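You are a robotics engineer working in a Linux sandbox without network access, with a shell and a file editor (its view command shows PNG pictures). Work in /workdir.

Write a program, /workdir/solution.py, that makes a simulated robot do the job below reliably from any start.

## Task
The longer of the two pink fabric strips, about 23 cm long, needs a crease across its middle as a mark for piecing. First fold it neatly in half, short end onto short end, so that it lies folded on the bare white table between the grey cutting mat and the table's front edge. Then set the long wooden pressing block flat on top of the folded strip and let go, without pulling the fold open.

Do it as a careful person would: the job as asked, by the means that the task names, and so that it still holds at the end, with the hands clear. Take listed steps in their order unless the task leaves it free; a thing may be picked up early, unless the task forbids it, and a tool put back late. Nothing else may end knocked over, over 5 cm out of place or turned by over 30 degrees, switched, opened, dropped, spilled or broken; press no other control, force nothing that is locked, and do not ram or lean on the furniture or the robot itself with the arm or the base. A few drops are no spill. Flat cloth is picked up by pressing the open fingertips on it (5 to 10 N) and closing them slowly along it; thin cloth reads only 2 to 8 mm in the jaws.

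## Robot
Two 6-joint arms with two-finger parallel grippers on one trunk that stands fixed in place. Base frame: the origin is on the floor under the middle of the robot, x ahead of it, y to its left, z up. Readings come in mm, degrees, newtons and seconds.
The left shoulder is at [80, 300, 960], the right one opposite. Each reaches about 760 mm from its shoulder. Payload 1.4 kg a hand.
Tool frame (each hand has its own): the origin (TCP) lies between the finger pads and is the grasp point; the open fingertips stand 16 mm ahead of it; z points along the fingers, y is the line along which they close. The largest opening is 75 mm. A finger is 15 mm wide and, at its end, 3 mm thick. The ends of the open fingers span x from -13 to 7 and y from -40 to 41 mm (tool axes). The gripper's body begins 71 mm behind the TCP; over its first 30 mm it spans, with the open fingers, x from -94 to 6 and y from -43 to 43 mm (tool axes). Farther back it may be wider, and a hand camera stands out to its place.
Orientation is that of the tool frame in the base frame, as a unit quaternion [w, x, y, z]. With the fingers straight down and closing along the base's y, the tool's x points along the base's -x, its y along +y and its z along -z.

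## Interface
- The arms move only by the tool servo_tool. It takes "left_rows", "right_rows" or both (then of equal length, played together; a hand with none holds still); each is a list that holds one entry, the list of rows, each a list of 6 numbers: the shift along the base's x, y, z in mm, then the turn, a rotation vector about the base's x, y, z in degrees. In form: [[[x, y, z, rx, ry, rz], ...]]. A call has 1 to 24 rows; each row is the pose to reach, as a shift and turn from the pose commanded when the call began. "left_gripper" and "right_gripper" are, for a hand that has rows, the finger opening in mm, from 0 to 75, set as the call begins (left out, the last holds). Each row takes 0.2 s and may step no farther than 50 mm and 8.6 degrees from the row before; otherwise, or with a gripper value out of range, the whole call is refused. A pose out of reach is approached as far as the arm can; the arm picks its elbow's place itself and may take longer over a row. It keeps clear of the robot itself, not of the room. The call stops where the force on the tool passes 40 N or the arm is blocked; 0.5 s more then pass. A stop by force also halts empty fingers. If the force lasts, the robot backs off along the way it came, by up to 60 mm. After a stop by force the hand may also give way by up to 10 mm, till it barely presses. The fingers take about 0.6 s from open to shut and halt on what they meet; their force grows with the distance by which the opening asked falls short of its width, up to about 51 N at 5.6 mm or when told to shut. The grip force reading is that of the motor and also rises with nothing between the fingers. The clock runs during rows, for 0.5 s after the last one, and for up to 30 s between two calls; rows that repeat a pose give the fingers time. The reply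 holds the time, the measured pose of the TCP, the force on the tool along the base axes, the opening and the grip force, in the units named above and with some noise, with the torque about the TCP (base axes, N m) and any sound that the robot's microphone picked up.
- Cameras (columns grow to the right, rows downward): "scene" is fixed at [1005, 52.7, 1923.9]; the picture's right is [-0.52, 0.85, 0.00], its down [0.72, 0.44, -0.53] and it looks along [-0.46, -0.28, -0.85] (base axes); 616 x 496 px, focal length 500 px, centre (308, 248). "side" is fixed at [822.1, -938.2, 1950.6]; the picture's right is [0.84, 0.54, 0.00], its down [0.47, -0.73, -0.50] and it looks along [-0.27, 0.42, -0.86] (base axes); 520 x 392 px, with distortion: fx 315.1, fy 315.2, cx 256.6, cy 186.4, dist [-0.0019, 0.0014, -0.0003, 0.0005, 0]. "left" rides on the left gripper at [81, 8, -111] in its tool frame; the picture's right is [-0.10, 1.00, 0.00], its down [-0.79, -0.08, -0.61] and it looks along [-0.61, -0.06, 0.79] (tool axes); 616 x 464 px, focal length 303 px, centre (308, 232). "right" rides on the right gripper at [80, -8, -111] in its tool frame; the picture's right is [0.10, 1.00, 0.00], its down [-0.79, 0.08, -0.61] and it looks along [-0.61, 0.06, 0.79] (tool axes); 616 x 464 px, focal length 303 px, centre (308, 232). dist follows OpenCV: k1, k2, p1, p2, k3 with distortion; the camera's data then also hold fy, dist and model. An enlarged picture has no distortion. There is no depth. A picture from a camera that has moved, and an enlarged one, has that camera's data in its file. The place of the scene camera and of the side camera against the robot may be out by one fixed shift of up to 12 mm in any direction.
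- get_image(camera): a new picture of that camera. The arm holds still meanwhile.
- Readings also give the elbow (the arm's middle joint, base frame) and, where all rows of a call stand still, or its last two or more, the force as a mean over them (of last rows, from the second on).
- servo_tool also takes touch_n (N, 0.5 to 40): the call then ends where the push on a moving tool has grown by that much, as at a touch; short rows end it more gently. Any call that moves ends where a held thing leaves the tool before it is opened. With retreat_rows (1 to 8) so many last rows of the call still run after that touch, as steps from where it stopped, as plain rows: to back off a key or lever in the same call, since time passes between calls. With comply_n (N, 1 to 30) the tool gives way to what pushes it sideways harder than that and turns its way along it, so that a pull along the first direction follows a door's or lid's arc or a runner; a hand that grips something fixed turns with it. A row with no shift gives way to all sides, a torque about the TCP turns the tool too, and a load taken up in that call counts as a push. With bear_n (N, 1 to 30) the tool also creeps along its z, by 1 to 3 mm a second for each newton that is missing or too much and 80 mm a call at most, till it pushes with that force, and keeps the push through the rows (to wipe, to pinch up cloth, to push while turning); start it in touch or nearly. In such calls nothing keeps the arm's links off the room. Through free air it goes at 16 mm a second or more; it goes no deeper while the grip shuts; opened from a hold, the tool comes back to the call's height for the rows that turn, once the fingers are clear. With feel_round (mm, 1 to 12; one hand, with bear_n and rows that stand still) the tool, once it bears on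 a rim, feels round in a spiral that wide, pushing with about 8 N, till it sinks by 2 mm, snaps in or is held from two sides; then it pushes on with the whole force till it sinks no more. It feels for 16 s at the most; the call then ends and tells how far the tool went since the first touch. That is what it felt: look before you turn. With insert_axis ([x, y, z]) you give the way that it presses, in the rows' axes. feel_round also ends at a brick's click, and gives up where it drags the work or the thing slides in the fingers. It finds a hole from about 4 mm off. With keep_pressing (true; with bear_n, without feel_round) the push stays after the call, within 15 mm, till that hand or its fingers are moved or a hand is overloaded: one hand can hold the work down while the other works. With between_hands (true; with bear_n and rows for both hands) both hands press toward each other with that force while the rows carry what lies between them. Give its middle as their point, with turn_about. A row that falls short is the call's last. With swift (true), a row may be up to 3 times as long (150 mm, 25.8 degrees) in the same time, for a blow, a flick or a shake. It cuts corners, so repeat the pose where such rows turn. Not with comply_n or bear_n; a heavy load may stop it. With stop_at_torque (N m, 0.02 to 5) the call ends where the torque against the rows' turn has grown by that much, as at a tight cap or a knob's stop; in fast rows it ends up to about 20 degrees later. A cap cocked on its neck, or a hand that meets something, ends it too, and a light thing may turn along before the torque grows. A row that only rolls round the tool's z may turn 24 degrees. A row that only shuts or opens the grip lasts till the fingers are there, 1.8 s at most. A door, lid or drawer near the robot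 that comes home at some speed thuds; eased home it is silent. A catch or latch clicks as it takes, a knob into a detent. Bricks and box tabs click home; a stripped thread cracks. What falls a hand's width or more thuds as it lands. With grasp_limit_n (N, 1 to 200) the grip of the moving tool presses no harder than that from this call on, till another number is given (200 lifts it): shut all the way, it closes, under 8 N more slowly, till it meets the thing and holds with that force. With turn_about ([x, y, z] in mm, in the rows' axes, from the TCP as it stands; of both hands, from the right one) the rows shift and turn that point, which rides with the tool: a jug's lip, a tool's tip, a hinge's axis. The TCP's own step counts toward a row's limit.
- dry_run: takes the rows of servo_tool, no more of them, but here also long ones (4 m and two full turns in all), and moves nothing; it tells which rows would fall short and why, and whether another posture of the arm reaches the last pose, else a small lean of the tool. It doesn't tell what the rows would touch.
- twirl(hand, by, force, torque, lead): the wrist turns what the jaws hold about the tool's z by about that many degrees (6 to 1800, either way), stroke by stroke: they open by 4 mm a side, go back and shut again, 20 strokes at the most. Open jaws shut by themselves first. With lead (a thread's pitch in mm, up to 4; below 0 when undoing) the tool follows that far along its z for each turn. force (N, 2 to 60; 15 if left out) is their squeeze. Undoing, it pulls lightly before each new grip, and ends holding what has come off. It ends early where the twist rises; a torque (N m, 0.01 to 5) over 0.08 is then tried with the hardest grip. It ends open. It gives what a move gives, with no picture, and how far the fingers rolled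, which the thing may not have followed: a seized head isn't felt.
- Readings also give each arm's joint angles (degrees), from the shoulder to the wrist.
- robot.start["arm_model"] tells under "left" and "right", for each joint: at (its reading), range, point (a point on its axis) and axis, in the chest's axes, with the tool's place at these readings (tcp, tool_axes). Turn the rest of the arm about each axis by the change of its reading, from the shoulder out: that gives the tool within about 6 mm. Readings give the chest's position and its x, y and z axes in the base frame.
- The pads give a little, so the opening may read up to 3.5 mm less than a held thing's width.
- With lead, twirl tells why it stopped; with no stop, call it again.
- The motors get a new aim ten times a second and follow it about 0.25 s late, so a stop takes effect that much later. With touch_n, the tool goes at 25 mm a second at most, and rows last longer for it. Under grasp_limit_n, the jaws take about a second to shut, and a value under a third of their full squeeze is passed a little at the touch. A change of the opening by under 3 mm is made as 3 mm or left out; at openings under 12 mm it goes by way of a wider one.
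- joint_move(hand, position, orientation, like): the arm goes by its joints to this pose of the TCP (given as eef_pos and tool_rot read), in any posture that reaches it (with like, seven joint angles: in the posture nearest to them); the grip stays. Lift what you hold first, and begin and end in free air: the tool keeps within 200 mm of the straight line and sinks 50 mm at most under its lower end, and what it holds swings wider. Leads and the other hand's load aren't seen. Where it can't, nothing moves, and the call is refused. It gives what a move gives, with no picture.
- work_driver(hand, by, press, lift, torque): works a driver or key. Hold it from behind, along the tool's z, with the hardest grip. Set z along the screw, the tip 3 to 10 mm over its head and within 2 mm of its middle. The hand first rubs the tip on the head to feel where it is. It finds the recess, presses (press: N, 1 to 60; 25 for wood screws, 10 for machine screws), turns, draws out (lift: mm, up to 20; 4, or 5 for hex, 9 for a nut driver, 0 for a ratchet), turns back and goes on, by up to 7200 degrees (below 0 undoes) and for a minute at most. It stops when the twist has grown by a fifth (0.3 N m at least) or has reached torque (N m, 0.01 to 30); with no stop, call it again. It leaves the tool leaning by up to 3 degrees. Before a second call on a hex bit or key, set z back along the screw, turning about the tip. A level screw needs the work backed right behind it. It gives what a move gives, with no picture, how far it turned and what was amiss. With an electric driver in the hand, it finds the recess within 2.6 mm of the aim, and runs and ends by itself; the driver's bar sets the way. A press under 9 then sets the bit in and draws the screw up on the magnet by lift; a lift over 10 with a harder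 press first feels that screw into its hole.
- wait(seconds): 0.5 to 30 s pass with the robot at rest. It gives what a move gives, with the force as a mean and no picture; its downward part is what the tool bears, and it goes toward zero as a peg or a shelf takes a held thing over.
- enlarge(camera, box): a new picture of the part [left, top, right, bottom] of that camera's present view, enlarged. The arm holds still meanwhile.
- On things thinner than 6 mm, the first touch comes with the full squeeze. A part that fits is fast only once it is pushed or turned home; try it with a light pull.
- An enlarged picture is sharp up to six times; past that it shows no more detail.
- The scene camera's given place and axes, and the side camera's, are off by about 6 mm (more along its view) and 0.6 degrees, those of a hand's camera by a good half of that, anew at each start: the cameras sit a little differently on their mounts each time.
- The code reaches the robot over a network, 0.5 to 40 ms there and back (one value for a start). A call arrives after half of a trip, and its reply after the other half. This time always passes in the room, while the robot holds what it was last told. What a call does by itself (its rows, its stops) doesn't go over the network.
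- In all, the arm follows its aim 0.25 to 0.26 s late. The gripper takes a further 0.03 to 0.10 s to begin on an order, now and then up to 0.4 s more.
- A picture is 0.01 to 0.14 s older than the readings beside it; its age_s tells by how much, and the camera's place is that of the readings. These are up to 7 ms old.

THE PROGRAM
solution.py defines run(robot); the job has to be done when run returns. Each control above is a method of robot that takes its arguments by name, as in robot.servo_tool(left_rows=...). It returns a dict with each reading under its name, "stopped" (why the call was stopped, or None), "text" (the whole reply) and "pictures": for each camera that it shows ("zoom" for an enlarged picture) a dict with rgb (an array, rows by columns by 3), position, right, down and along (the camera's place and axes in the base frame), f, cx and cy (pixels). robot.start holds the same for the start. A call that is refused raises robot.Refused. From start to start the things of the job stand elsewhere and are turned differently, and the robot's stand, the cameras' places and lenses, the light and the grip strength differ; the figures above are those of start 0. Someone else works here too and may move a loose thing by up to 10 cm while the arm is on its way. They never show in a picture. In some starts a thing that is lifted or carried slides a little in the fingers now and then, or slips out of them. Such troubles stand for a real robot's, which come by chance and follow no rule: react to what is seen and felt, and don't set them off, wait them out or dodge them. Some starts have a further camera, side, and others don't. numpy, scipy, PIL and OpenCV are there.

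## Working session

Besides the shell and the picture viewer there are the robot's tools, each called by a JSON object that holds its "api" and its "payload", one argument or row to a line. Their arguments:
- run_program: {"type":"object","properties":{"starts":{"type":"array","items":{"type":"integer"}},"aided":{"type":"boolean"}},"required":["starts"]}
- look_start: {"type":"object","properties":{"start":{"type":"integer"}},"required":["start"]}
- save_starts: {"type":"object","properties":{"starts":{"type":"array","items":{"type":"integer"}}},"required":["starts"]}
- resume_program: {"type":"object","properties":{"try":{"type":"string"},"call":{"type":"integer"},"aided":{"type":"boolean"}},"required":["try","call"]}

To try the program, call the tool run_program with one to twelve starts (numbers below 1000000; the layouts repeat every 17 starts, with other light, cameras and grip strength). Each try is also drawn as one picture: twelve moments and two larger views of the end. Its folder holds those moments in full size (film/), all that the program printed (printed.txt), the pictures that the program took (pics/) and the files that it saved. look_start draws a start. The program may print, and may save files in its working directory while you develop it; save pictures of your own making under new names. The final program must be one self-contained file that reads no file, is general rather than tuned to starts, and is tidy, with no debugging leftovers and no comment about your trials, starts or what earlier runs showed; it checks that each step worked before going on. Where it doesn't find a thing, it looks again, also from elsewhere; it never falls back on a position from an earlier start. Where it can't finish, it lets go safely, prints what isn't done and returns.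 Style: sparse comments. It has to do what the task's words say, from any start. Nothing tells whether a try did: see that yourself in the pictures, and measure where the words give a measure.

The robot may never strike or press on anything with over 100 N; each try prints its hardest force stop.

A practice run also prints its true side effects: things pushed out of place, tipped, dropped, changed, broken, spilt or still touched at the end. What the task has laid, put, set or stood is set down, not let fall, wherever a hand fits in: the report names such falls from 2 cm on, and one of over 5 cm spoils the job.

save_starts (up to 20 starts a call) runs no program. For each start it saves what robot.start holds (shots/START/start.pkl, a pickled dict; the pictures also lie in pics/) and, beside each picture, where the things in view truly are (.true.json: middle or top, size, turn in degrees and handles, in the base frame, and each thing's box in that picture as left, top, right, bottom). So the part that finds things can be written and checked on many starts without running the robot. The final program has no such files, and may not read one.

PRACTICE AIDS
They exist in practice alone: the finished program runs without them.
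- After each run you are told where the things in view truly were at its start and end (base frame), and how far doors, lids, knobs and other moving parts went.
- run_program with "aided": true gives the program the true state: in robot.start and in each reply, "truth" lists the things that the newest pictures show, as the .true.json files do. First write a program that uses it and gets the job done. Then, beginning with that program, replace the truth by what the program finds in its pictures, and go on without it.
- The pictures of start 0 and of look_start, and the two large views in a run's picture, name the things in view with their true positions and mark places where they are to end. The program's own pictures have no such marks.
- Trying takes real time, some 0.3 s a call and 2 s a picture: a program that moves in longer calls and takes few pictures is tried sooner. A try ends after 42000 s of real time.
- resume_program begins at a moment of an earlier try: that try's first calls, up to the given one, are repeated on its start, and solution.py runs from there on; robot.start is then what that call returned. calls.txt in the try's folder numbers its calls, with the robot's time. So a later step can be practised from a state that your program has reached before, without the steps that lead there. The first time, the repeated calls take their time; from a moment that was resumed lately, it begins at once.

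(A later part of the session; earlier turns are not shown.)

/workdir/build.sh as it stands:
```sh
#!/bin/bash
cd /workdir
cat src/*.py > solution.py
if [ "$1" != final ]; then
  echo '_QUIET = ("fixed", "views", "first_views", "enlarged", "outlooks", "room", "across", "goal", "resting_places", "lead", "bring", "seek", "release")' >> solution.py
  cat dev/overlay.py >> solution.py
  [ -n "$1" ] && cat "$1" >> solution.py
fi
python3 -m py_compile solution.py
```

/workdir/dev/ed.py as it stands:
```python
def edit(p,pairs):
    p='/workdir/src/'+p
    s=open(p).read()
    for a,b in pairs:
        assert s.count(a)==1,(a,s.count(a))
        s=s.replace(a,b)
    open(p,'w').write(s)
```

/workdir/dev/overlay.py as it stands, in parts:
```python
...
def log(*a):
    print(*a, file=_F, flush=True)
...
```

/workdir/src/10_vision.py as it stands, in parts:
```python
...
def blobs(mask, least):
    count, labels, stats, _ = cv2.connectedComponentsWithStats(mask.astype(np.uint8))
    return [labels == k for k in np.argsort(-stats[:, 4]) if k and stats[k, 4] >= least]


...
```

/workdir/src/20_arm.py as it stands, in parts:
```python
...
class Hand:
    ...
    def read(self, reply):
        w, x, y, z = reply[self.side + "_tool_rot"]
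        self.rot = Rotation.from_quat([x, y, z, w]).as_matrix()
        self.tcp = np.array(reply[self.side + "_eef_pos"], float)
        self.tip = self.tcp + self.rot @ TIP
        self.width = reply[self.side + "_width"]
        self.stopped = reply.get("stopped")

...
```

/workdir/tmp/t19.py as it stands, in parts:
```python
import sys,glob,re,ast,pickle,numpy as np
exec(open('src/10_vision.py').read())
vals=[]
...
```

View /workdir/runs/027_start301/film.png

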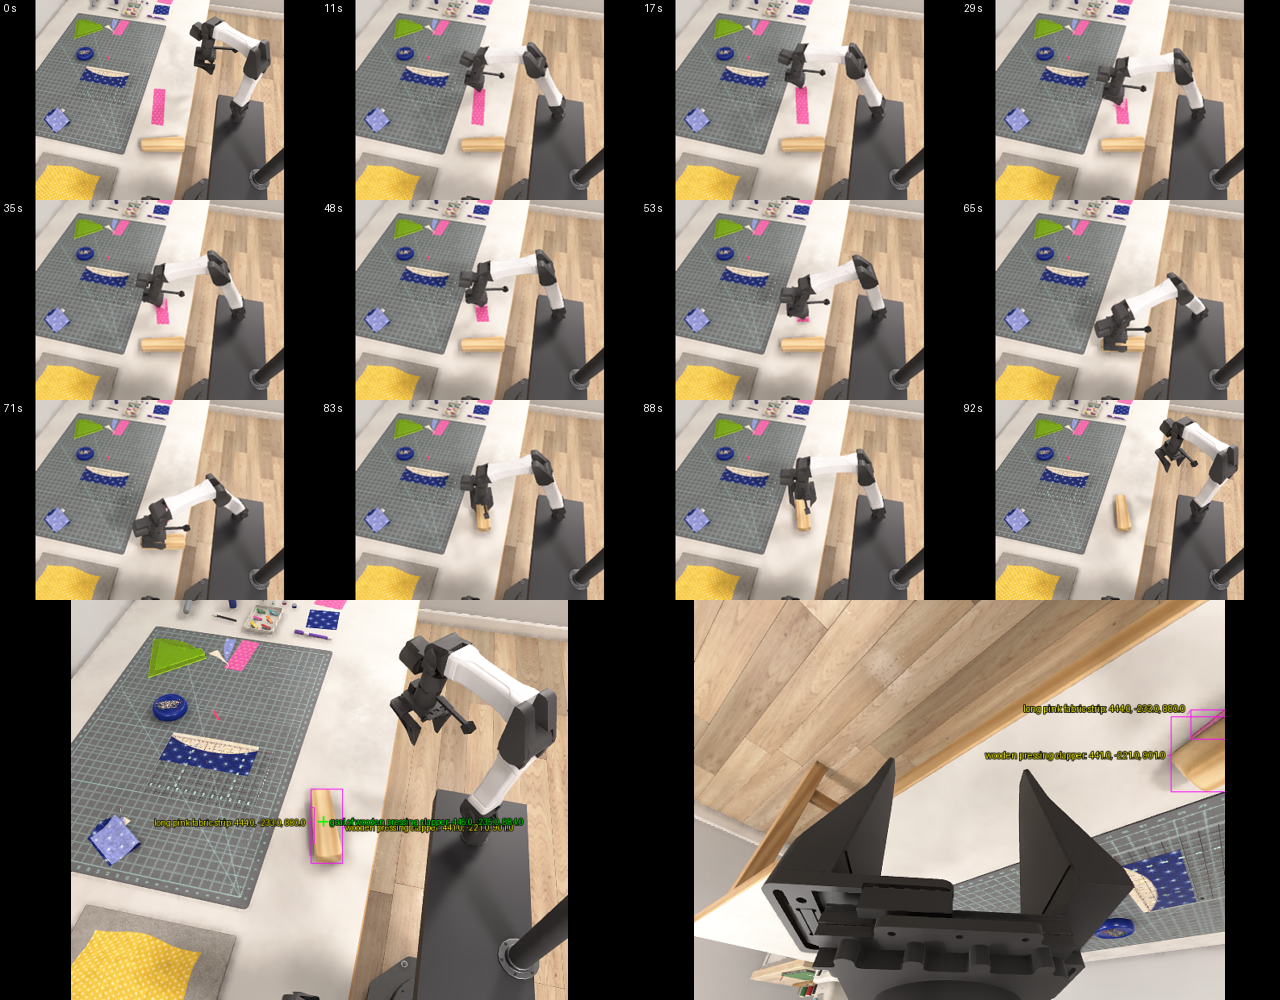

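```bash
cd /workdir && grep -n "TRUE long\|judge_fold\|> reopen\|> pinch\|> take_block\|> carry_block\|> lay_down" runs/027_start310/log.txt | cut -c1-170; echo; grep -n "TRUE long\|judge_fold\|> reopen\|> pinch\|> take_block\|> carry_block\|> lay_down" runs/027_start306/log.txt | cut -c1-170
```

```text
3:    TRUE long pink ([[458, -436, 880], [520, -425, 880], [482, -204, 880], [420, -207, 880]], 880)
36:    TRUE long pink ([[458, -436, 880], [521, -425, 880], [482, -204, 880], [420, -207, 880]], 880)
41:    TRUE long pink ([[471, -440, 885], [514, -427, 880], [470, -214, 880], [408, -221, 880]], 889)
42:> pinch -> 1.59 ends=([489.6, -434.0, 882.7], [451.3, -207.2, 882.7]) skew=[2.2 0.9 1. ] tip=[ 489.7 -422.9  883.8]
44:    TRUE long pink ([[459, -437, 894], [508, -424, 889], [472, -211, 880], [410, -215, 880]], 899)
46:    TRUE long pink ([[461, -445, 893], [510, -433, 887], [474, -219, 880], [412, -223, 880]], 898)
49:    TRUE long pink ([[460, -440, 934], [510, -429, 927], [478, -234, 880], [416, -237, 880]], 939)
51:    TRUE long pink ([[453, -349, 963], [500, -336, 952], [477, -233, 880], [415, -238, 880]], 966)
56:    TRUE long pink ([[421, -322, 934], [466, -304, 923], [477, -233, 880], [415, -238, 880]], 935)
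61:    TRUE long pink ([[415, -292, 901], [463, -272, 890], [477, -233, 880], [415, -238, 880]], 903)
63:    TRUE long pink ([[415, -291, 899], [463, -272, 888], [477, -233, 880], [415, -238, 880]], 901)
67:> lay_down -> 0.20 
69:    TRUE long pink ([[400, -272, 903], [460, -263, 906], [478, -233, 880], [415, -238, 880]], 906)
71:    TRUE long pink ([[396, -263, 889], [452, -240, 891], [478, -233, 880], [415, -238, 880]], 894)
78:> judge_fold -> False mid=[ 452.4 -289.5  882.8] yaw=106.7 L=2.7 W=19.4
87:    TRUE long pink ([[397, -266, 890], [453, -242, 890], [478, -233, 880], [415, -238, 880]], 894)
89:    TRUE long pink ([[434, -347, 974], [495, -335, 976], [478, -233, 880], [415, -238, 880]], 976)
94:    TRUE long pink ([[458, -461, 913], [518, -448, 914], [480, -243, 880], [417, -247, 880]], 914)
95:> reopen -> -0.83 
98:    TRUE long pink ([[459, -451, 929], [519, -435, 929], [480, -247, 880], [418, -251, 880]], 930)
100:    TRUE long pink ([[439, -352, 969], [501, -343, 969], [479, -247, 880], [417, -252, 880]], 969)
105:    TRUE long pink ([[426, -316, 928], [487, -304, 928], [479, -247, 880], [417, -252, 880]], 928)
110:    TRUE long pink ([[423, -280, 897], [484, -271, 899], [479, -247, 880], [417, -252, 880]], 899)
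112:    TRUE long pink ([[422, -281, 894], [483, -271, 896], [479, -247, 880], [417, -252, 880]], 896)
117:    TRUE long pink ([[416, -267, 892], [476, -256, 894], [479, -247, 880], [417, -252, 880]], 894)
123:    TRUE long pink ([[416, -265, 893], [476, -254, 895], [479, -247, 880], [417, -252, 880]], 895)
127:> lay_down -> -0.92 
129:    TRUE long pink ([[414, -263, 884], [475, -249, 887], [479, -247, 880], [417, -252, 880]], 894)
137:> judge_fold -> True mid=[ 461.9 -301.9  882.8] yaw=104.4 L=2.0 W=3.2
185:> take_block -> None 
215:    TRUE long pink ([[410, -264, 882], [471, -245, 883], [480, -248, 880], [418, -252, 880]], 883)
218:    TRUE long pink ([[410, -264, 881], [471, -245, 881], [481, -248, 880], [419, -252, 880]], 881)
223:> carry_block -> None 

3:    TRUE long pink ([[458, -436, 880], [520, -425, 880], [482, -204, 880], [420, -207, 880]], 880)
36:    TRUE long pink ([[458, -436, 880], [521, -425, 880], [482, -204, 880], [420, -207, 880]], 880)
41:    TRUE long pink ([[472, -440, 892], [515, -428, 880], [460, -216, 880], [399, -226, 880]], 894)
42:> pinch -> 0.89 ends=([490.3, -434.6, 881.7], [451.2, -208.0, 881.7]) skew=[-0.3  1.  -0.5] tip=[ 490.1 -423.6  883. ]
45:    TRUE long pink ([[456, -427, 921], [504, -416, 906], [464, -211, 880], [402, -217, 880]], 923)
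47:    TRUE long pink ([[452, -442, 885], [509, -429, 883], [464, -211, 880], [402, -217, 880]], 888)
73:    TRUE long pink ([[459, -442, 889], [501, -431, 884], [456, -223, 880], [394, -232, 880]], 893)
74:> pinch -> -1.11 ends=([482.3, -437.7, 881.5], [434.8, -217.0, 881.5]) skew=[-0.4  1.3 -0.5] tip=[ 478.9 -425.4  882.8]
77:    TRUE long pink ([[445, -431, 917], [492, -421, 908], [459, -216, 880], [397, -219, 880]], 921)
79:    TRUE long pink ([[443, -349, 975], [482, -335, 962], [459, -216, 880], [397, -218, 880]], 976)
84:    TRUE long pink ([[424, -297, 937], [465, -284, 925], [459, -216, 880], [397, -218, 880]], 938)
89:    TRUE long pink ([[416, -266, 905], [460, -252, 894], [459, -216, 880], [397, -218, 880]], 907)
91:    TRUE long pink ([[416, -265, 904], [459, -251, 894], [459, -216, 880], [397, -218, 880]], 907)
96:    TRUE long pink ([[415, -261, 902], [459, -246, 891], [459, -216, 880], [397, -218, 880]], 905)
101:    TRUE long pink ([[414, -257, 901], [458, -243, 890], [459, -216, 880], [397, -218, 880]], 904)
105:> lay_down -> 0.18 
107:    TRUE long pink ([[397, -235, 901], [455, -228, 903], [460, -216, 880], [397, -218, 880]], 903)
109:    TRUE long pink ([[396, -226, 891], [454, -216, 891], [460, -216, 880], [397, -218, 880]], 894)
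116:> judge_fold -> True mid=[ 437.3 -269.5  881.4] yaw=101.8 L=0.8 W=2.3
152:> take_block -> None 
203:    TRUE long pink ([[394, -217, 880], [446, -214, 882], [460, -214, 880], [398, -215, 880]], 883)
206:    TRUE long pink ([[394, -216, 880], [446, -214, 882], [460, -214, 880], [398, -215, 880]], 882)
208:    TRUE long pink ([[394, -216, 881], [446, -214, 881], [460, -214, 880], [398, -215, 880]], 881)
211:> carry_block -> None 
```

```bash
cd /workdir && python3 tmp/t14.py 027
```

```text
027_start301 rel -95 L=41.5 base 0.292 max 0.367 exposed 0.0
027_start301 rel -4 L=-1.1 base 0.137 max 0.344 exposed 2.3
027_start306 rel -3 L=0.8 base 0.170 max 0.359 exposed 5.8
027_start307 rel -96 L=42.7 base 0.309 max 0.376 exposed 0.0
027_start307 rel -6 L=-0.4 base 0.142 max 0.335 exposed 2.6
027_start307 rel -6 L=-0.8 base 0.151 max 0.340 exposed 2.3
027_start308 rel -29 L=10.7 base 0.168 max 0.377 exposed 29.4
027_start308 rel -1 L=-5.4 base 0.157 max 0.359 exposed 0.0
027_start309 rel -8 L=-3.9 base 0.149 max 0.377 exposed 6.8
027_start309 rel -5 L=-2.5 base 0.140 max 0.354 exposed 0.8
027_start309 rel -5 L=-2.5 base 0.151 max 0.354 exposed 0.4
027_start310 rel -9 L=2.7 base 0.150 max 0.348 exposed 12.8
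027_start310 rel -5 L=2.0 base 0.158 max 0.332 exposed 4.5
027_start311 rel +21 L=8.3 base 0.161 max 0.342 exposed 0.0
027_start311 rel +0 L=-2.2 base 0.159 max 0.331 exposed 0.0
027_start313 rel -95 L=41.6 base 0.310 max 0.366 exposed 0.0
027_start313 rel -7 L=1.1 base 0.147 max 0.342 exposed 6.3
```

```bash
cd /workdir && python3 - <<'EOF'
import glob,ast,numpy as np,re
moved=0;n=0;bm=0
for r in sorted(glob.glob('runs/0*_start*')):
    try: L=open(r+'/log.txt').read().splitlines()
    except: continue
    qs=[];bs=[]
    for l in L:
        if 'b=7' in l: break
        if 'TRUE long' in l:
            try: qs.append(np.array(ast.literal_eval(l.split('pink ')[1])[0],float))
            except: pass
    for l in L:
        if l.startswith('> take_block'): break
        if 'TRUE wooden' in l:
            try: bs.append(ast.literal_eval(l.split('pr ')[1]))
            except: pass
    if qs:
        n+=1
        if np.linalg.norm(qs[-1]-qs[0],axis=1).max()>8: moved+=1; print(r,'strip',qs[0].mean(0),qs[-1].mean(0))
    if bs and np.linalg.norm(np.subtract(bs[-1][0],bs[0][0]))>15: bm+=1
print(n,moved,bm)
EOF
```

```text
128 0 40
```

```bash
cd /workdir && ./build.sh final && (python3 -m pyflakes solution.py 2>&1 || true); python3 - <<'EOF'
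import ast,re
src=open('solution.py').read(); t=ast.parse(src)
names=[n.name for n in ast.walk(t) if isinstance(n,(ast.FunctionDef,ast.ClassDef))]
for n in t.body:
    if isinstance(n,ast.Assign):
        for x in ast.walk(n.targets[0]):
            if isinstance(x,ast.Name): names.append(x.id)
    if isinstance(n,(ast.Import,ast.ImportFrom)): names+= [a.asname or a.name for a in n.names]
for n in names:
    if len(re.findall(r'\b'+n+r'\b',src))<2: print('unused',n)
# unused locals
for f in ast.walk(t):
    if isinstance(f,ast.FunctionDef):
        st={x.id for x in ast.walk(f) if isinstance(x,ast.Name) and isinstance(x.ctx,ast.Store)}|{a.arg for a in f.args.args}
        ld={x.id for x in ast.walk(f) if isinstance(x,ast.Name) and isinstance(x.ctx,ast.Load)}
        if st-ld-{'_','self'}: print(f.name,st-ld-{'_','self'})
attrs=set(re.findall(r'self\.(\w+)',src))
for a in attrs:
    if len(re.findall(r'\.'+a+r'\b',src))<2 and a not in names: print('attr',a)
print(len(src.splitlines()), max(map(len,src.splitlines())), 'truth' in src, 'open(' in src, src.count('print('))
EOF
```

```text
python3.13: No module named pyflakes
unused run
blobs {'count'}
1148 123 False True 1
```

```bash
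cd /workdir && grep -n "open(" solution.py; PYTHONPATH=dev python3 - <<'EOF'
from ed import edit
edit('10_vision.py',[("    count, labels, stats, _ = cv2.connectedComponentsWithStats","    _, labels, stats, _ = cv2.connectedComponentsWithStats")])
EOF
awk 'length>120{print FILENAME": "FNR": "length}' src/*.py; ./build.sh
```

```text
831:    def reopen(self, pic, blob):
923:            aside = self.pinch() if is_open else self.reopen(pic, blob)
src/20_arm.py: 105: 123
```

{"api": "run_program", "payload": {
  "starts": [400,401,402,403,404,405,406,407,408,409,410,411],
  "aided": true
}}

```text
start 400: the program ran to its end; ended at 156 s after 142 calls; force stops 1, the hardest at 40 N; side effects: none; picture: runs/028_start400/film.png
truly, at the start (base frame, mm): long pink fabric strip middle [470.0, -318.0, 880.0], its own corners [[458.0, -436.0, 880.0], [520.0, -425.0, 880.0], [482.0, -204.0, 880.0], [420.0, -207.0, 880.0]], 100% lying open; cutting table front strip top [425.0, -500.0, 880.0], turned -90.0 degrees; wooden pressing clapper middle [438.0, 1.0, 900.0], turned -72.0 degrees
truly, at the end (base frame, mm): long pink fabric strip middle [426.0, -265.0, 880.0], its own corners [[389.0, -229.0, 881.0], [432.0, -213.0, 881.0], [432.0, -203.0, 880.0], [372.0, -221.0, 880.0]], 56% lying open; cutting table front strip top [425.0, -500.0, 880.0], turned -90.0 degrees; wooden pressing clapper middle [431.0, -280.0, 901.0], turned 113.0 degrees
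! carry_block: Setback('the left arm was stopped in row 5 (left hand): the force on the tool passed its limit at 40 N (the reading

start 401: the program ran to its end; ended at 74 s after 66 calls; force stops 0; side effects: none; picture: runs/028_start401/film.png
truly, at the start (base frame, mm): long pink fabric strip middle [470.0, -318.0, 880.0], its own corners [[458.0, -436.0, 880.0], [520.0, -425.0, 880.0], [482.0, -204.0, 880.0], [420.0, -207.0, 880.0]], 100% lying open; cutting table front strip top [425.0, -500.0, 880.0], turned -90.0 degrees; wooden pressing clapper middle [473.0, -34.0, 900.0], turned 83.0 degrees
truly, at the end (base frame, mm): long pink fabric strip middle [441.0, -268.0, 880.0], its own corners [[393.0, -228.0, 881.0], [452.0, -209.0, 881.0], [456.0, -210.0, 880.0], [395.0, -219.0, 880.0]], 54% lying open; cutting table front strip top [425.0, -500.0, 880.0], turned -90.0 degrees; wooden pressing clapper middle [441.0, -276.0, 901.0], turned 108.0 degrees

start 402: the program ran to its end; ended at 72 s after 69 calls; force stops 0; side effects: none; picture: runs/028_start402/film.png
truly, at the start (base frame, mm): long pink fabric strip middle [470.0, -318.0, 880.0], its own corners [[458.0, -436.0, 880.0], [520.0, -425.0, 880.0], [482.0, -204.0, 880.0], [420.0, -207.0, 880.0]], 100% lying open; cutting table front strip top [425.0, -500.0, 880.0], turned -90.0 degrees; wooden pressing clapper middle [372.0, -133.0, 900.0], turned 99.0 degrees
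truly, at the end (base frame, mm): long pink fabric strip middle [447.0, -295.0, 880.0], its own corners [[385.0, -273.0, 881.0], [431.0, -231.0, 882.0], [437.0, -239.0, 880.0], [386.0, -275.0, 880.0]], 55% lying open; cutting table front strip top [425.0, -500.0, 880.0], turned -90.0 degrees; wooden pressing clapper middle [447.0, -304.0, 901.0], turned -48.0 degrees

start 403: the program ran to its end; ended at 69 s after 68 calls; force stops 0; side effects: none; picture: runs/028_start403/film.png
truly, at the start (base frame, mm): long pink fabric strip middle [470.0, -268.0, 880.0], its own corners [[458.0, -386.0, 880.0], [520.0, -375.0, 880.0], [482.0, -154.0, 880.0], [420.0, -157.0, 880.0]], 100% lying open; cutting table front strip top [425.0, -450.0, 880.0], turned -90.0 degrees; wooden pressing clapper middle [400.0, -48.0, 900.0], turned -165.0 degrees
truly, at the end (base frame, mm): long pink fabric strip middle [439.0, -221.0, 880.0], its own corners [[393.0, -180.0, 881.0], [453.0, -162.0, 881.0], [454.0, -164.0, 880.0], [392.0, -172.0, 880.0]], 53% lying open; cutting table front strip top [425.0, -450.0, 880.0], turned -90.0 degrees; wooden pressing clapper middle [435.0, -213.0, 901.0], turned 105.0 degrees

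start 404: the program ran to its end; ended at 196 s after 176 calls; force stops 0; side effects: none; picture: runs/028_start404/film.png
truly, at the start (base frame, mm): long pink fabric strip middle [470.0, -318.0, 880.0], its own corners [[458.0, -436.0, 880.0], [520.0, -425.0, 880.0], [482.0, -204.0, 880.0], [420.0, -207.0, 880.0]], 100% lying open; cutting table front strip top [425.0, -500.0, 880.0], turned -90.0 degrees; wooden pressing clapper middle [388.0, -99.0, 900.0], turned 107.0 degrees
truly, at the end (base frame, mm): long pink fabric strip middle [455.0, -280.0, 881.0], its own corners [[418.0, -241.0, 881.0], [462.0, -230.0, 881.0], [467.0, -219.0, 880.0], [406.0, -231.0, 880.0]], 55% lying open; cutting table front strip top [425.0, -500.0, 880.0], turned -90.0 degrees; wooden pressing clapper middle [446.0, -288.0, 901.0], turned -72.0 degrees
! carry_block: Setback('the right arm was stopped in row 5 (right hand): the held thing left the tool; the commanded pose is now t
! carry_block: Setback('the block slid in the fingers')
! carry_block: Setback('the right arm was stopped in row 6 (right hand): the held thing left the tool; the commanded pose is now t

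start 405: the program ran to its end; ended at 70 s after 65 calls; force stops 0; side effects: none; picture: runs/028_start405/film.png
truly, at the start (base frame, mm): long pink fabric strip middle [470.0, -318.0, 880.0], its own corners [[458.0, -436.0, 880.0], [520.0, -425.0, 880.0], [482.0, -204.0, 880.0], [420.0, -207.0, 880.0]], 100% lying open; cutting table front strip top [425.0, -500.0, 880.0], turned -90.0 degrees; wooden pressing clapper middle [417.0, -139.0, 900.0], turned -112.0 degrees
truly, at the end (base frame, mm): long pink fabric strip middle [465.0, -309.0, 880.0], its own corners [[416.0, -272.0, 881.0], [474.0, -247.0, 881.0], [475.0, -252.0, 880.0], [415.0, -265.0, 880.0]], 53% lying open; cutting table front strip top [425.0, -500.0, 880.0], turned -90.0 degrees; wooden pressing clapper middle [473.0, -317.0, 901.0], turned -70.0 degrees

start 406: the program ran to its end; ended at 68 s after 69 calls; force stops 0; side effects: none; picture: runs/028_start406/film.png
truly, at the start (base frame, mm): long pink fabric strip middle [470.0, -318.0, 880.0], its own corners [[458.0, -436.0, 880.0], [520.0, -425.0, 880.0], [482.0, -204.0, 880.0], [420.0, -207.0, 880.0]], 100% lying open; cutting table front strip top [425.0, -500.0, 880.0], turned -90.0 degrees; wooden pressing clapper middle [450.0, -65.0, 900.0], turned -23.0 degrees
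truly, at the end (base frame, mm): long pink fabric strip middle [426.0, -272.0, 880.0], its own corners [[376.0, -233.0, 881.0], [434.0, -209.0, 881.0], [438.0, -215.0, 880.0], [377.0, -229.0, 880.0]], 53% lying open; cutting table front strip top [425.0, -500.0, 880.0], turned -90.0 degrees; wooden pressing clapper middle [428.0, -276.0, 901.0], turned -69.0 degrees

start 407: the program ran to its end; ended at 67 s after 65 calls; force stops 0; side effects: none; picture: runs/028_start407/film.png
truly, at the start (base frame, mm): long pink fabric strip middle [470.0, -318.0, 880.0], its own corners [[458.0, -436.0, 880.0], [520.0, -425.0, 880.0], [482.0, -204.0, 880.0], [420.0, -207.0, 880.0]], 100% lying open; cutting table front strip top [425.0, -500.0, 880.0], turned -90.0 degrees; wooden pressing clapper middle [438.0, -96.0, 900.0], turned 175.0 degrees
truly, at the end (base frame, mm): long pink fabric strip middle [448.0, -268.0, 880.0], its own corners [[405.0, -223.0, 881.0], [466.0, -209.0, 881.0], [470.0, -213.0, 880.0], [408.0, -215.0, 880.0]], 53% lying open; cutting table front strip top [425.0, -500.0, 880.0], turned -90.0 degrees; wooden pressing clapper middle [445.0, -264.0, 901.0], turned 102.0 degrees

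start 408: the program ran to its end; ended at 70 s after 65 calls; force stops 0; side effects: none; picture: runs/028_start408/film.png
truly, at the start (base frame, mm): long pink fabric strip middle [470.0, -318.0, 880.0], its own corners [[458.0, -436.0, 880.0], [520.0, -425.0, 880.0], [482.0, -204.0, 880.0], [420.0, -207.0, 880.0]], 100% lying open; cutting table front strip top [425.0, -500.0, 880.0], turned -90.0 degrees; wooden pressing clapper middle [446.0, 33.0, 900.0], turned 71.0 degrees
truly, at the end (base frame, mm): long pink fabric strip middle [438.0, -270.0, 880.0], its own corners [[391.0, -229.0, 881.0], [451.0, -210.0, 881.0], [451.0, -211.0, 880.0], [390.0, -224.0, 880.0]], 53% lying open; cutting table front strip top [425.0, -500.0, 880.0], turned -90.0 degrees; wooden pressing clapper middle [439.0, -278.0, 901.0], turned 108.0 degrees

start 409: the program ran to its end; ended at 77 s after 73 calls; force stops 0; side effects: none; picture: runs/028_start409/film.png
truly, at the start (base frame, mm): long pink fabric strip middle [470.0, -318.0, 880.0], its own corners [[458.0, -436.0, 880.0], [520.0, -425.0, 880.0], [482.0, -204.0, 880.0], [420.0, -207.0, 880.0]], 100% lying open; cutting table front strip top [425.0, -500.0, 880.0], turned -90.0 degrees; wooden pressing clapper middle [414.0, -69.0, 900.0], turned 110.0 degrees
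truly, at the end (base frame, mm): long pink fabric strip middle [458.0, -264.0, 880.0], its own corners [[420.0, -215.0, 881.0], [482.0, -207.0, 881.0], [483.0, -210.0, 880.0], [420.0, -209.0, 880.0]], 53% lying open; cutting table front strip top [425.0, -500.0, 880.0], turned -90.0 degrees; wooden pressing clapper middle [459.0, -278.0, 901.0], turned 95.0 degrees

start 410: the program ran to its end; ended at 66 s after 61 calls; force stops 0; side effects: none; picture: runs/028_start410/film.png
truly, at the start (base frame, mm): long pink fabric strip middle [470.0, -318.0, 880.0], its own corners [[458.0, -436.0, 880.0], [520.0, -425.0, 880.0], [482.0, -204.0, 880.0], [420.0, -207.0, 880.0]], 100% lying open; cutting table front strip top [425.0, -500.0, 880.0], turned -90.0 degrees; wooden pressing clapper middle [396.0, -117.0, 900.0], turned -15.0 degrees
truly, at the end (base frame, mm): long pink fabric strip middle [460.0, -267.0, 880.0], its own corners [[422.0, -220.0, 881.0], [484.0, -210.0, 881.0], [482.0, -211.0, 880.0], [420.0, -212.0, 880.0]], 55% lying open; cutting table front strip top [425.0, -500.0, 880.0], turned -90.0 degrees; wooden pressing clapper middle [457.0, -262.0, 901.0], turned -83.0 degrees

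start 411: the program ran to its end; ended at 70 s after 63 calls; force stops 0; side effects: none; picture: runs/028_start411/film.png
truly, at the start (base frame, mm): long pink fabric strip middle [470.0, -318.0, 880.0], its own corners [[458.0, -436.0, 880.0], [520.0, -425.0, 880.0], [482.0, -204.0, 880.0], [420.0, -207.0, 880.0]], 100% lying open; cutting table front strip top [425.0, -500.0, 880.0], turned -90.0 degrees; wooden pressing clapper middle [422.0, -86.0, 900.0], turned -86.0 degrees
truly, at the end (base frame, mm): long pink fabric strip middle [462.0, -287.0, 880.0], its own corners [[420.0, -242.0, 881.0], [481.0, -230.0, 881.0], [483.0, -231.0, 880.0], [421.0, -233.0, 880.0]], 53% lying open; cutting table front strip top [425.0, -500.0, 880.0], turned -90.0 degrees; wooden pressing clapper middle [462.0, -293.0, 901.0], turned -80.0 degrees
```

```bash
cd /workdir && python3 dev/summ.py 028 && grep -n "TRUE\|judge_fold\|> reopen\|> pinch\|> take_block\|> carry_block\|> lay_down\|^! \|> plan\|> let_go" runs/028_start400/log.txt | cut -c1-190
```

```text
028_start400 L9  corners 19,10 w 46/63 01-23 along -12 side -4 top 881 | blk z901 tilt 0 along -11 side -2 | J:T L=0.1 W=0.7 T L=2.5 W=-0.6 pinch1 take3 LEFT REACH4
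028_start401 L10 corners 9,4 w 62/62 01-23 along -3 side +4 top 881 | blk z901 tilt 0 along -4 side -2 | J:T L=-0.5 W=-1.3 pinch1 take1 REACH1
028_start402 L11 corners 2,10 w 62/62 01-23 along +6 side -1 top 882 | blk z901 tilt 0 along -4 side -5 | J:T L=-3.5 W=-0.9 pinch1 take1
028_start403 L12 corners 8,2 w 63/63 01-23 along -3 side +1 top 881 | blk z901 tilt 0 along +12 side +0 | J:T L=-0.7 W=0.3 pinch1 take1
028_start404 L13 corners 16,12 w 45/62 01-23 along -11 side -0 top 882 | blk z901 tilt 0 along +0 side -10 | J:T L=-0.8 W=-0.2 T L=2.1 W=-2.1 T L=1.8 W=-2.7 pinch1 take5
028_start405 L14 corners 7,5 w 63/61 01-23 along -1 side +0 top 882 | blk z901 tilt 0 along -7 side +6 | J:T L=-1.7 W=0.5 pinch1 take1 REACH1
028_start406 L15 corners 4,7 w 63/63 01-23 along +2 side +2 top 881 | blk z901 tilt 0 along -1 side +1 | J:T L=-2.2 W=-0.9 pinch1 take1
028_start407 L16 corners 9,6 w 63/62 01-23 along -1 side +4 top 881 | blk z901 tilt 0 along +8 side -3 | J:T L=0.5 W=-0.5 pinch1 take1
028_start408 L0  corners 5,1 w 63/62 01-23 along -2 side +0 top 881 | blk z901 tilt 0 along -5 side -1 | J:T L=-0.2 W=0.6 pinch1 take1
028_start409 L1  corners 6,3 w 63/63 01-23 along -1 side +1 top 881 | blk z901 tilt 0 along -11 side +2 | J:T L=-0.3 W=0.6 pinch1 take1 REACH3
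028_start410 L2  corners 8,2 w 63/62 01-23 along -4 side -2 top 881 | blk z901 tilt 0 along +9 side -1 | J:T L=0.2 W=1.6 pinch1 take1
028_start411 L3  corners 9,2 w 62/62 01-23 along -4 side +2 top 881 | blk z901 tilt 0 along -2 side +0 | J:T L=-0.2 W=-0.6 pinch1 take1
3:    TRUE long pink ([[458, -436, 880], [520, -425, 880], [482, -204, 880], [420, -207, 880]], 880)
4:    TRUE wooden pr ([438, 1, 900], -72, 0)
26:    TRUE pink rule ([[834, -579, 885], [860, -610, 884], [868, -610, 885], [838, -575, 885]], 885)
36:    TRUE long pink ([[458, -436, 880], [521, -425, 880], [482, -204, 880], [419, -207, 880]], 880)
42:    TRUE long pink ([[481, -442, 882], [514, -427, 880], [446, -227, 880], [386, -244, 880]], 892)
43:> pinch -> 2.13 ends=([489.1, -426.9, 878.2], [451.5, -200.0, 878.2]) skew=[ 0.1 -4.2 -0.4] tip=[ 489.2 -415.7  879.7]
46:    TRUE long pink ([[456, -427, 913], [504, -412, 905], [446, -210, 880], [385, -222, 880]], 918)
48:    TRUE long pink ([[451, -335, 961], [498, -322, 954], [444, -209, 880], [383, -223, 880]], 965)
53:    TRUE long pink ([[427, -297, 931], [468, -272, 925], [444, -209, 880], [383, -223, 880]], 935)
58:    TRUE long pink ([[416, -274, 896], [457, -248, 890], [444, -209, 880], [383, -223, 880]], 900)
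63:    TRUE long pink ([[412, -269, 894], [454, -243, 887], [442, -207, 880], [382, -222, 880]], 898)
68:    TRUE long pink ([[409, -264, 894], [451, -238, 887], [439, -204, 880], [379, -220, 880]], 898)
73:    TRUE long pink ([[407, -260, 895], [448, -233, 888], [436, -201, 880], [376, -218, 880]], 899)
77:> lay_down -> -1.74 
79:    TRUE long pink ([[389, -238, 905], [446, -219, 901], [436, -201, 880], [376, -218, 880]], 905)
81:    TRUE long pink ([[384, -227, 891], [440, -207, 891], [436, -201, 880], [376, -218, 880]], 892)
88:> judge_fold -> True mid=[ 428.9 -261.8  878.3] yaw=112.5 L=0.1 W=0.7
91:> plan -> ((left, -70.26, 18, 0, 0), [437.0, -31.8, 878.3], -87.00) 
94:    TRUE wooden pr ([492, 79, 900], -75, 0)
99:> plan -> ((left, -77.80, 42, 0, -15), [428.9, -261.8, 878.3], -64.51) 
105:> plan -> ((left, -76.79, 42, 0, -15), [428.9, -261.8, 878.3], -67.51) 
118:> take_block -> None 
120:    TRUE wooden pr ([483, 84, 907], -75, 4)
124:    TRUE wooden pr ([489, 83, 915], -74, 2)
128:    TRUE wooden pr ([494, 79, 928], -75, 1)
132:    TRUE wooden pr ([478, 19, 927], -73, 1)
136:    TRUE wooden pr ([469, -41, 923], -71, 1)
140:    TRUE wooden pr ([460, -106, 918], -69, 1)
144:    TRUE wooden pr ([452, -173, 917], -68, 1)
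148:    TRUE long pink ([[386, -229, 893], [439, -206, 888], [436, -201, 880], [376, -218, 880]], 893)
149:    TRUE wooden pr ([439, -233, 907], -66, 1)
151:    TRUE wooden pr ([439, -233, 908], -66, 1)
154:    TRUE long pink ([[390, -238, 891], [434, -210, 881], [436, -201, 880], [376, -217, 880]], 891)
155:    TRUE wooden pr ([440, -238, 902], -65, 1)
159:    TRUE long pink ([[390, -239, 891], [434, -211, 881], [436, -203, 880], [376, -218, 880]], 891)
160:    TRUE wooden pr ([439, -238, 901], -65, 1)
161:! carry_block: Setback('the left arm was stopped in row 5 (left hand): the force on the tool passed its limit at 40 N (the readings are from after the stop); the commanded pose is now th
163:    TRUE long pink ([[390, -241, 891], [435, -213, 881], [437, -204, 880], [377, -219, 880]], 891)
164:    TRUE wooden pr ([440, -240, 901], -65, 1)
166:    TRUE wooden pr ([441, -241, 901], -65, 1)
168:    TRUE long pink ([[390, -241, 891], [435, -213, 881], [437, -204, 880], [377, -220, 880]], 891)
169:> let_go -> None 
176:> plan -> ((right, -66.07, 10, 0, 0), [428.9, -261.8, 878.3], -67.51) 
182:> plan -> ((right, -65.79, 18, 0, 0), [437.0, -31.8, 878.3], 90.00) 
188:> plan -> ((right, -66.01, 18, 0, 0), [437.0, -31.8, 878.3], 90.00) 
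197:    TRUE long pink ([[390, -241, 891], [435, -213, 881], [437, -204, 880], [377, -219, 880]], 891)
198:    TRUE wooden pr ([442, -240, 901], -65, 1)
199:> take_block -> None 
201:    TRUE long pink ([[382, -234, 890], [436, -212, 891], [432, -203, 880], [372, -220, 880]], 891)
202:    TRUE wooden pr ([436, -241, 921], -65, 3)
206:    TRUE wooden pr ([442, -240, 929], -65, 2)
210:    TRUE wooden pr ([439, -201, 933], -35, 2)
214:    TRUE wooden pr ([434, -158, 936], -4, 2)
218:    TRUE wooden pr ([438, -117, 935], 28, 1)
222:    TRUE wooden pr ([439, -72, 932], 59, 2)
226:    TRUE wooden pr ([438, -30, 931], 90, 2)
230:    TRUE wooden pr ([442, -45, 911], 91, 3)
234:    TRUE wooden pr ([445, -46, 921], 91, 2)
238:    TRUE wooden pr ([438, -33, 908], 90, 1)
240:    TRUE wooden pr ([435, -27, 903], 90, 1)
242:    TRUE wooden pr ([436, -26, 900], 90, 0)
244:    TRUE wooden pr ([436, -26, 900], 90, 1)
246:    TRUE wooden pr ([436, -26, 900], 90, 0)
248:> carry_block -> None 
259:> judge_fold -> True mid=[ 423.5 -268.8  878.3] yaw=112.7 L=2.5 W=-0.6
263:> plan -> ((right, 89.90, 18, 0, 0), [423.5, -268.8, 878.3], 112.73) 
269:> plan -> ((right, 90.16, 18, 0, 0), [423.5, -268.8, 878.3], 112.73) 
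277:> take_block -> None 
279:    TRUE wooden pr ([432, -29, 919], 90, 2)
283:    TRUE wooden pr ([435, -26, 925], 90, 1)
287:    TRUE wooden pr ([434, -85, 931], 96, 1)
291:    TRUE wooden pr ([434, -146, 933], 102, 1)
295:    TRUE wooden pr ([428, -209, 934], 108, 2)
299:    TRUE wooden pr ([428, -273, 933], 113, 2)
303:    TRUE wooden pr ([433, -290, 927], 114, 2)
307:    TRUE long pink ([[389, -229, 881], [432, -213, 882], [432, -202, 880], [372, -221, 880]], 882)
308:    TRUE wooden pr ([431, -280, 901], 113, 1)
310:    TRUE long pink ([[389, -229, 881], [432, -213, 882], [432, -203, 880], [372, -221, 880]], 882)
312:    TRUE long pink ([[389, -229, 881], [432, -213, 881], [432, -203, 880], [372, -221, 880]], 881)
313:    TRUE wooden pr ([431, -280, 901], 113, 0)
315:> carry_block -> None 
```

View /workdir/runs/028_start400/film.png

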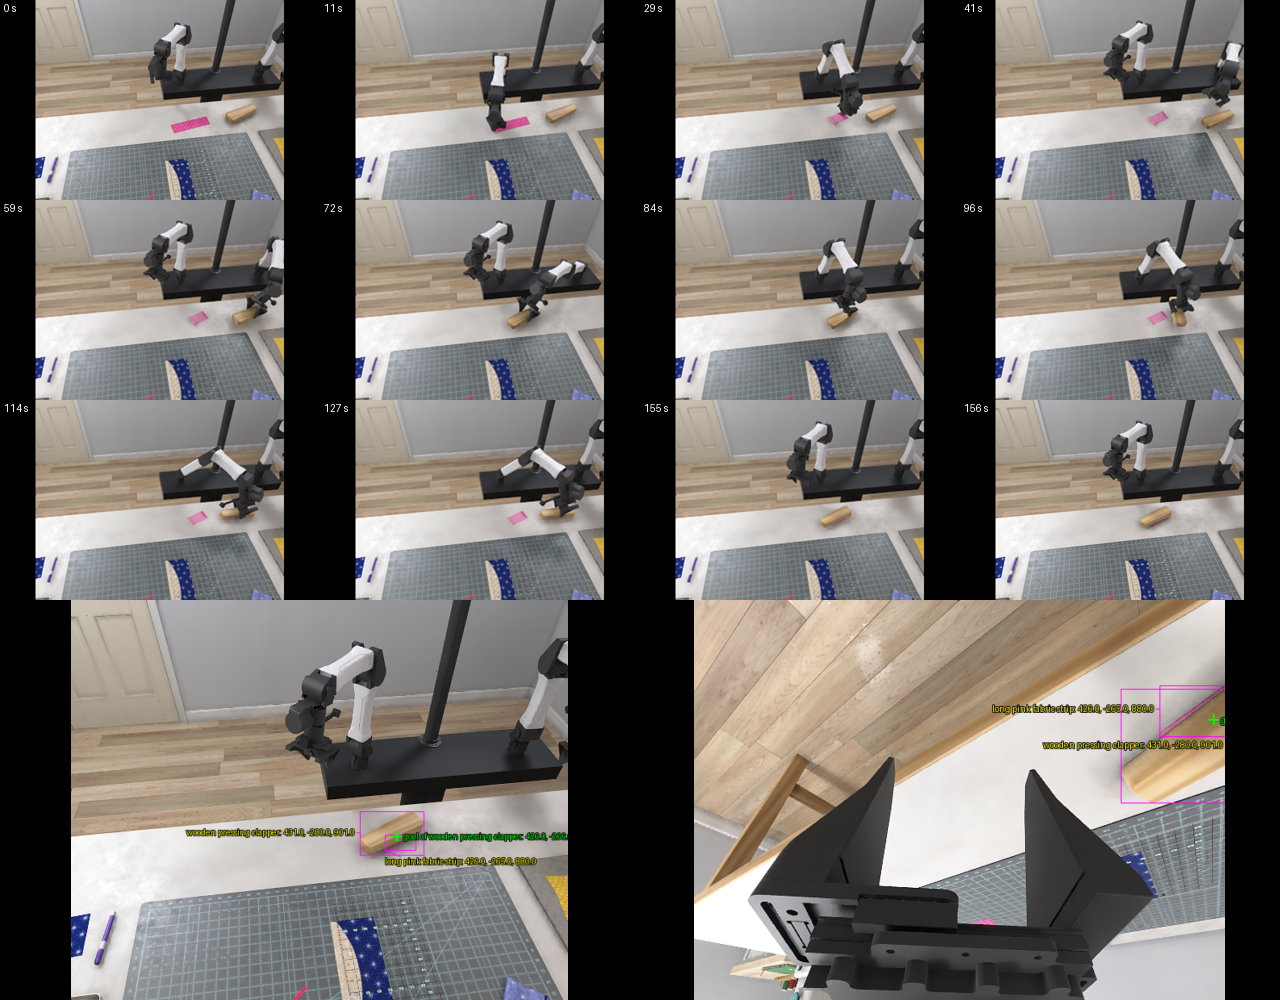

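```bash
cd /workdir && sed -n 88,170p runs/028_start400/log.txt | grep -v "TRUE long\|get_image" | cut -c1-230
```

```text
> judge_fold -> True mid=[ 428.9 -261.8  878.3] yaw=112.5 L=0.1 W=0.7
> tend_strip -> None 
> step -> False 
> plan -> ((left, -70.26, 18, 0, 0), [437.0, -31.8, 878.3], -87.00) 
  #36 t=38.5 r n=11 d=[-179.4 -189.2   64.2   -0.2    3.3  -64.2] g=75.0 b=None tcp=[233.5, -458.9, 1034.5] F=[-1.4, 0.0, -2.8] w=74.9/0.0  
  #37 t=41.4 l n=12 d=[  98.6 -244.8  -59.1   -5.5   -7.1  -70. ] g=75.0 b=None tcp=[417.7, 58.9, 976.8] F=[-7.1, 5.5, -4.1] w=74.9/0.0  
    TRUE wooden pr ([492, 79, 900], -75, 0)
> find_block -> Block([502.5, 50.4, 888.5] yaw -77.9 tilt [ 2.3 -5.4] s 0.97) 
> see_block -> [61.3, 53.9, 8.6] Block([498.0, 56.7, 883.5] yaw -77.8 tilt [ 0. -0.] s 0.97) skew=[2.1 5.5 0. ]
> view_block -> 82.08 
> plan -> ((left, -77.80, 42, 0, -15), [428.9, -261.8, 878.3], -64.51) 
  #39 t=43.6 l n=3 d=[66.9 55.9 -3.2 -3.8 -3.8 -8.5] g=75.0 b=None tcp=[485.2, 113.4, 971.7] F=[8.0, -2.5, 2.8] w=74.9/0.0  
> find_block -> Block([498.5, 65.3, 882.4] yaw -76.8 tilt [2.8 0.4] s 0.97) 
> see_block -> [-2.8, 7.2, -0.7] Block([495.2, 63.9, 882.8] yaw -76.8 tilt [0. 0.] s 0.97) skew=[ 0.1  7.4 -0.1]
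> view_block -> 7.81 
> plan -> ((left, -76.79, 42, 0, -15), [428.9, -261.8, 878.3], -67.51) 
  #41 t=46.1 l n=6 d=[ -5.    9.1 -22.9 -28.7  -9.2  -0.7] g=None b=None tcp=[478.7, 122.3, 943.9] F=[8.1, -2.3, 0.6] w=74.9/0.0  
  #42 t=46.8 l n=1 d=[ 1.5  0.2  4.9 -0.5 -0.6  0.6] g=None b=None tcp=[479.1, 122.3, 945.7] F=[0.6, -0.5, -1.6] w=74.9/0.0  
> find_block -> Block([495.1, 69.4, 891.5] yaw -76.4 tilt [1.3 1.8] s 0.86) 
> see_block -> [-0.8, 3.9, 10.0] Block([494.4, 67.8, 892.9] yaw -76.4 tilt [0. 0.] s 0.86) skew=[-2.2  7.4 -0.3]
  #44 t=47.8 l n=1 d=[-0.2  3.5 13.4  1.9 -1.3  0.8] g=None b=None tcp=[478.7, 125.3, 958.8] F=[-0.9, 0.1, -2.9] w=74.9/0.0  
> find_block -> Block([493.6, 67.0, 893.3] yaw -76.6 tilt [0.2 0. ] s 0.93) 
> see_block -> [-1.0, -0.8, 0.5] Block([493.4, 67.0, 893.4] yaw -76.6 tilt [0. 0.] s 0.93) skew=[-2.4  7.5 -0.3]
  #46 t=49.7 l n=6 d=[  4.3 -21.3 -23.2   0.7  -0.2   0.1] g=None b=None tcp=[485.0, 104.9, 947.5] F=[4.8, 0.2, 1.7] w=74.9/0.1  
  #47 t=51.6 l n=6 d=[  1.7 -16.6 -29.9  -0.    1.4  -0.3] g=None b=None tcp=[486.1, 88.9, 917.8] F=[-7.9, 2.4, -0.8] w=74.9/0.0  
  #48 t=53.5 l n=6 d=[0. 0. 0. 0. 0. 0.] g=0.0 b=None tcp=[485.8, 88.9, 917.5] F=[-4.37, 1.64, -0.12] w=57.6/59.0  
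> take_block -> None 
  #49 t=55.0 l n=5 d=[-0.  -0.  30.   0.  -0.1  0. ] g=None b=None tcp=[478.0, 94.2, 925.9] F=[-4.0, 1.2, -5.9] w=57.6/58.7  
    TRUE wooden pr ([483, 84, 907], -75, 4)
> held_block -> Block([483.7, 70.7, 902.4] yaw -76.5 tilt [-2.9  2.5] s 0.92) 
  #51 t=56.4 l n=4 d=[ 7.7 -3.2 19.9 -1.7 -3.4 -0.3] g=None b=None tcp=[484.3, 93.4, 935.3] F=[-0.1, -0.1, -5.1] w=57.6/58.7  
    TRUE wooden pr ([489, 83, 915], -74, 2)
> held_block -> Block([490.5, 70.0, 911.4] yaw -76.4 tilt [-1.5  1.9] s 0.92) 
  #53 t=57.4 l n=2 d=[ 1.4 -2.6 11.1 -1.5 -1.9 -0.4] g=None b=None tcp=[489.6, 90.5, 949.1] F=[10.2, -2.2, -2.3] w=57.6/58.6  
    TRUE wooden pr ([494, 79, 928], -75, 1)
> held_block -> Block([496.5, 66.1, 926.5] yaw -76.6 tilt [ 0.6 -0.4] s 0.96) 
  #55 t=59.0 l n=5 d=[-17.1 -65.1  -3.1  -1.    1.    1.7] g=None b=None tcp=[469.6, 25.8, 949.0] F=[0.8, 0.2, -2.7] w=57.6/58.6  
    TRUE wooden pr ([478, 19, 927], -73, 1)
> held_block -> Block([477.1, 1.5, 926.4] yaw -75.5 tilt [ 0.6 -0.2] s 0.96) 
  #57 t=60.6 l n=5 d=[-10.7 -66.3  -3.1  -1.1   1.1   2.4] g=None b=None tcp=[457.8, -37.6, 947.2] F=[1.6, -0.7, -3.6] w=57.6/58.7  
    TRUE wooden pr ([469, -41, 923], -71, 1)
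> held_block -> Block([466.1, -61.7, 924.3] yaw -73.0 tilt [0.5 0.6] s 0.95) 
  #59 t=62.2 l n=5 d=[-12.3 -68.5  -1.3  -1.6   0.7   1.7] g=None b=None tcp=[446.2, -105.2, 944.4] F=[-3.6, 2.1, -2.8] w=57.6/59.0  
    TRUE wooden pr ([460, -106, 918], -69, 1)
> held_block -> Block([455.1, -129.1, 921.9] yaw -71.1 tilt [0.5 0.3] s 0.96) 
  #61 t=63.7 l n=5 d=[-14.  -67.    1.2  -1.2   0.9   1.6] g=None b=None tcp=[434.4, -174.0, 945.1] F=[-8.1, 10.1, -6.6] w=57.6/58.8  
    TRUE wooden pr ([452, -173, 917], -68, 1)
> held_block -> Block([443.8, -197.7, 922.9] yaw -69.6 tilt [ 0.5 -0.1] s 0.96) 
  #63 t=65.3 l n=5 d=[-15.5 -64.2   0.4  -0.8   1.1   2. ] g=None b=None tcp=[421.1, -238.2, 943.1] F=[-8.3, 12.2, -6.3] w=57.6/59.0  
    TRUE wooden pr ([439, -233, 907], -66, 1)
    TRUE wooden pr ([439, -233, 908], -66, 1)
> held_block -> Block([431.5, -261.6, 920.3] yaw -67.6 tilt [0.6 0. ] s 0.96) 
  #65 t=66.7 l n=4 d=[  4.8 -17.6  -8.   -0.3   0.6   0. ] g=None b=None tcp=[428.1, -253.7, 954.2] F=[-4.0, 6.2, -1.5] w=57.6/58.7 REACH 
    TRUE wooden pr ([440, -238, 902], -65, 1)
> held_block -> Block([439.1, -278.0, 932.8] yaw -66.8 tilt [ 0.6 -2.6] s 0.96) 
  #67 t=68.3 l n=5 d=[ -2.1  -2.1 -19.2   2.2   1.5  -0.6] g=None b=None tcp=[424.4, -249.4, 933.1] F=[2.4, -2.5, 1.8] w=57.6/58.6 REACH stopped in row 5 (left hand): the force on the tool passed its limit at 40 N (the readings ar
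    TRUE wooden pr ([439, -238, 901], -65, 1)
! carry_block: Setback('the left arm was stopped in row 5 (left hand): the force on the tool passed its limit at 40 N (the readings are from after the stop); the commanded pose is now the measured one')
  #68 t=70.0 l n=6 d=[0. 0. 0. 0. 0. 0.] g=None b=4.0 tcp=[423.2, -248.0, 933.0] F=[4.7, -6.65, 2.45] w=57.6/59.0  
    TRUE wooden pr ([440, -240, 901], -65, 1)
  #69 t=71.7 l n=5 d=[0. 0. 0. 0. 0. 0.] g=75.0 b=None tcp=[423.3, -248.5, 931.7] F=[3.51, -4.84, 2.13] w=74.6/0.2  
    TRUE wooden pr ([441, -241, 901], -65, 1)
  #70 t=73.5 l n=6 d=[-11.3  26.4  32.1   0.   -0.    0. ] g=None b=None tcp=[410.3, -224.3, 955.2] F=[5.8, -10.0, 1.9] w=74.6/0.1  
> let_go -> None 
  #71 t=77.8 l n=19 d=[-94.3 526.2  77.5  19.4  32.3  66.5] g=75.0 b=None tcp=[317.7, 301.0, 1036.3] F=[-2.2, -0.3, -1.7] w=74.6/0.0  
```

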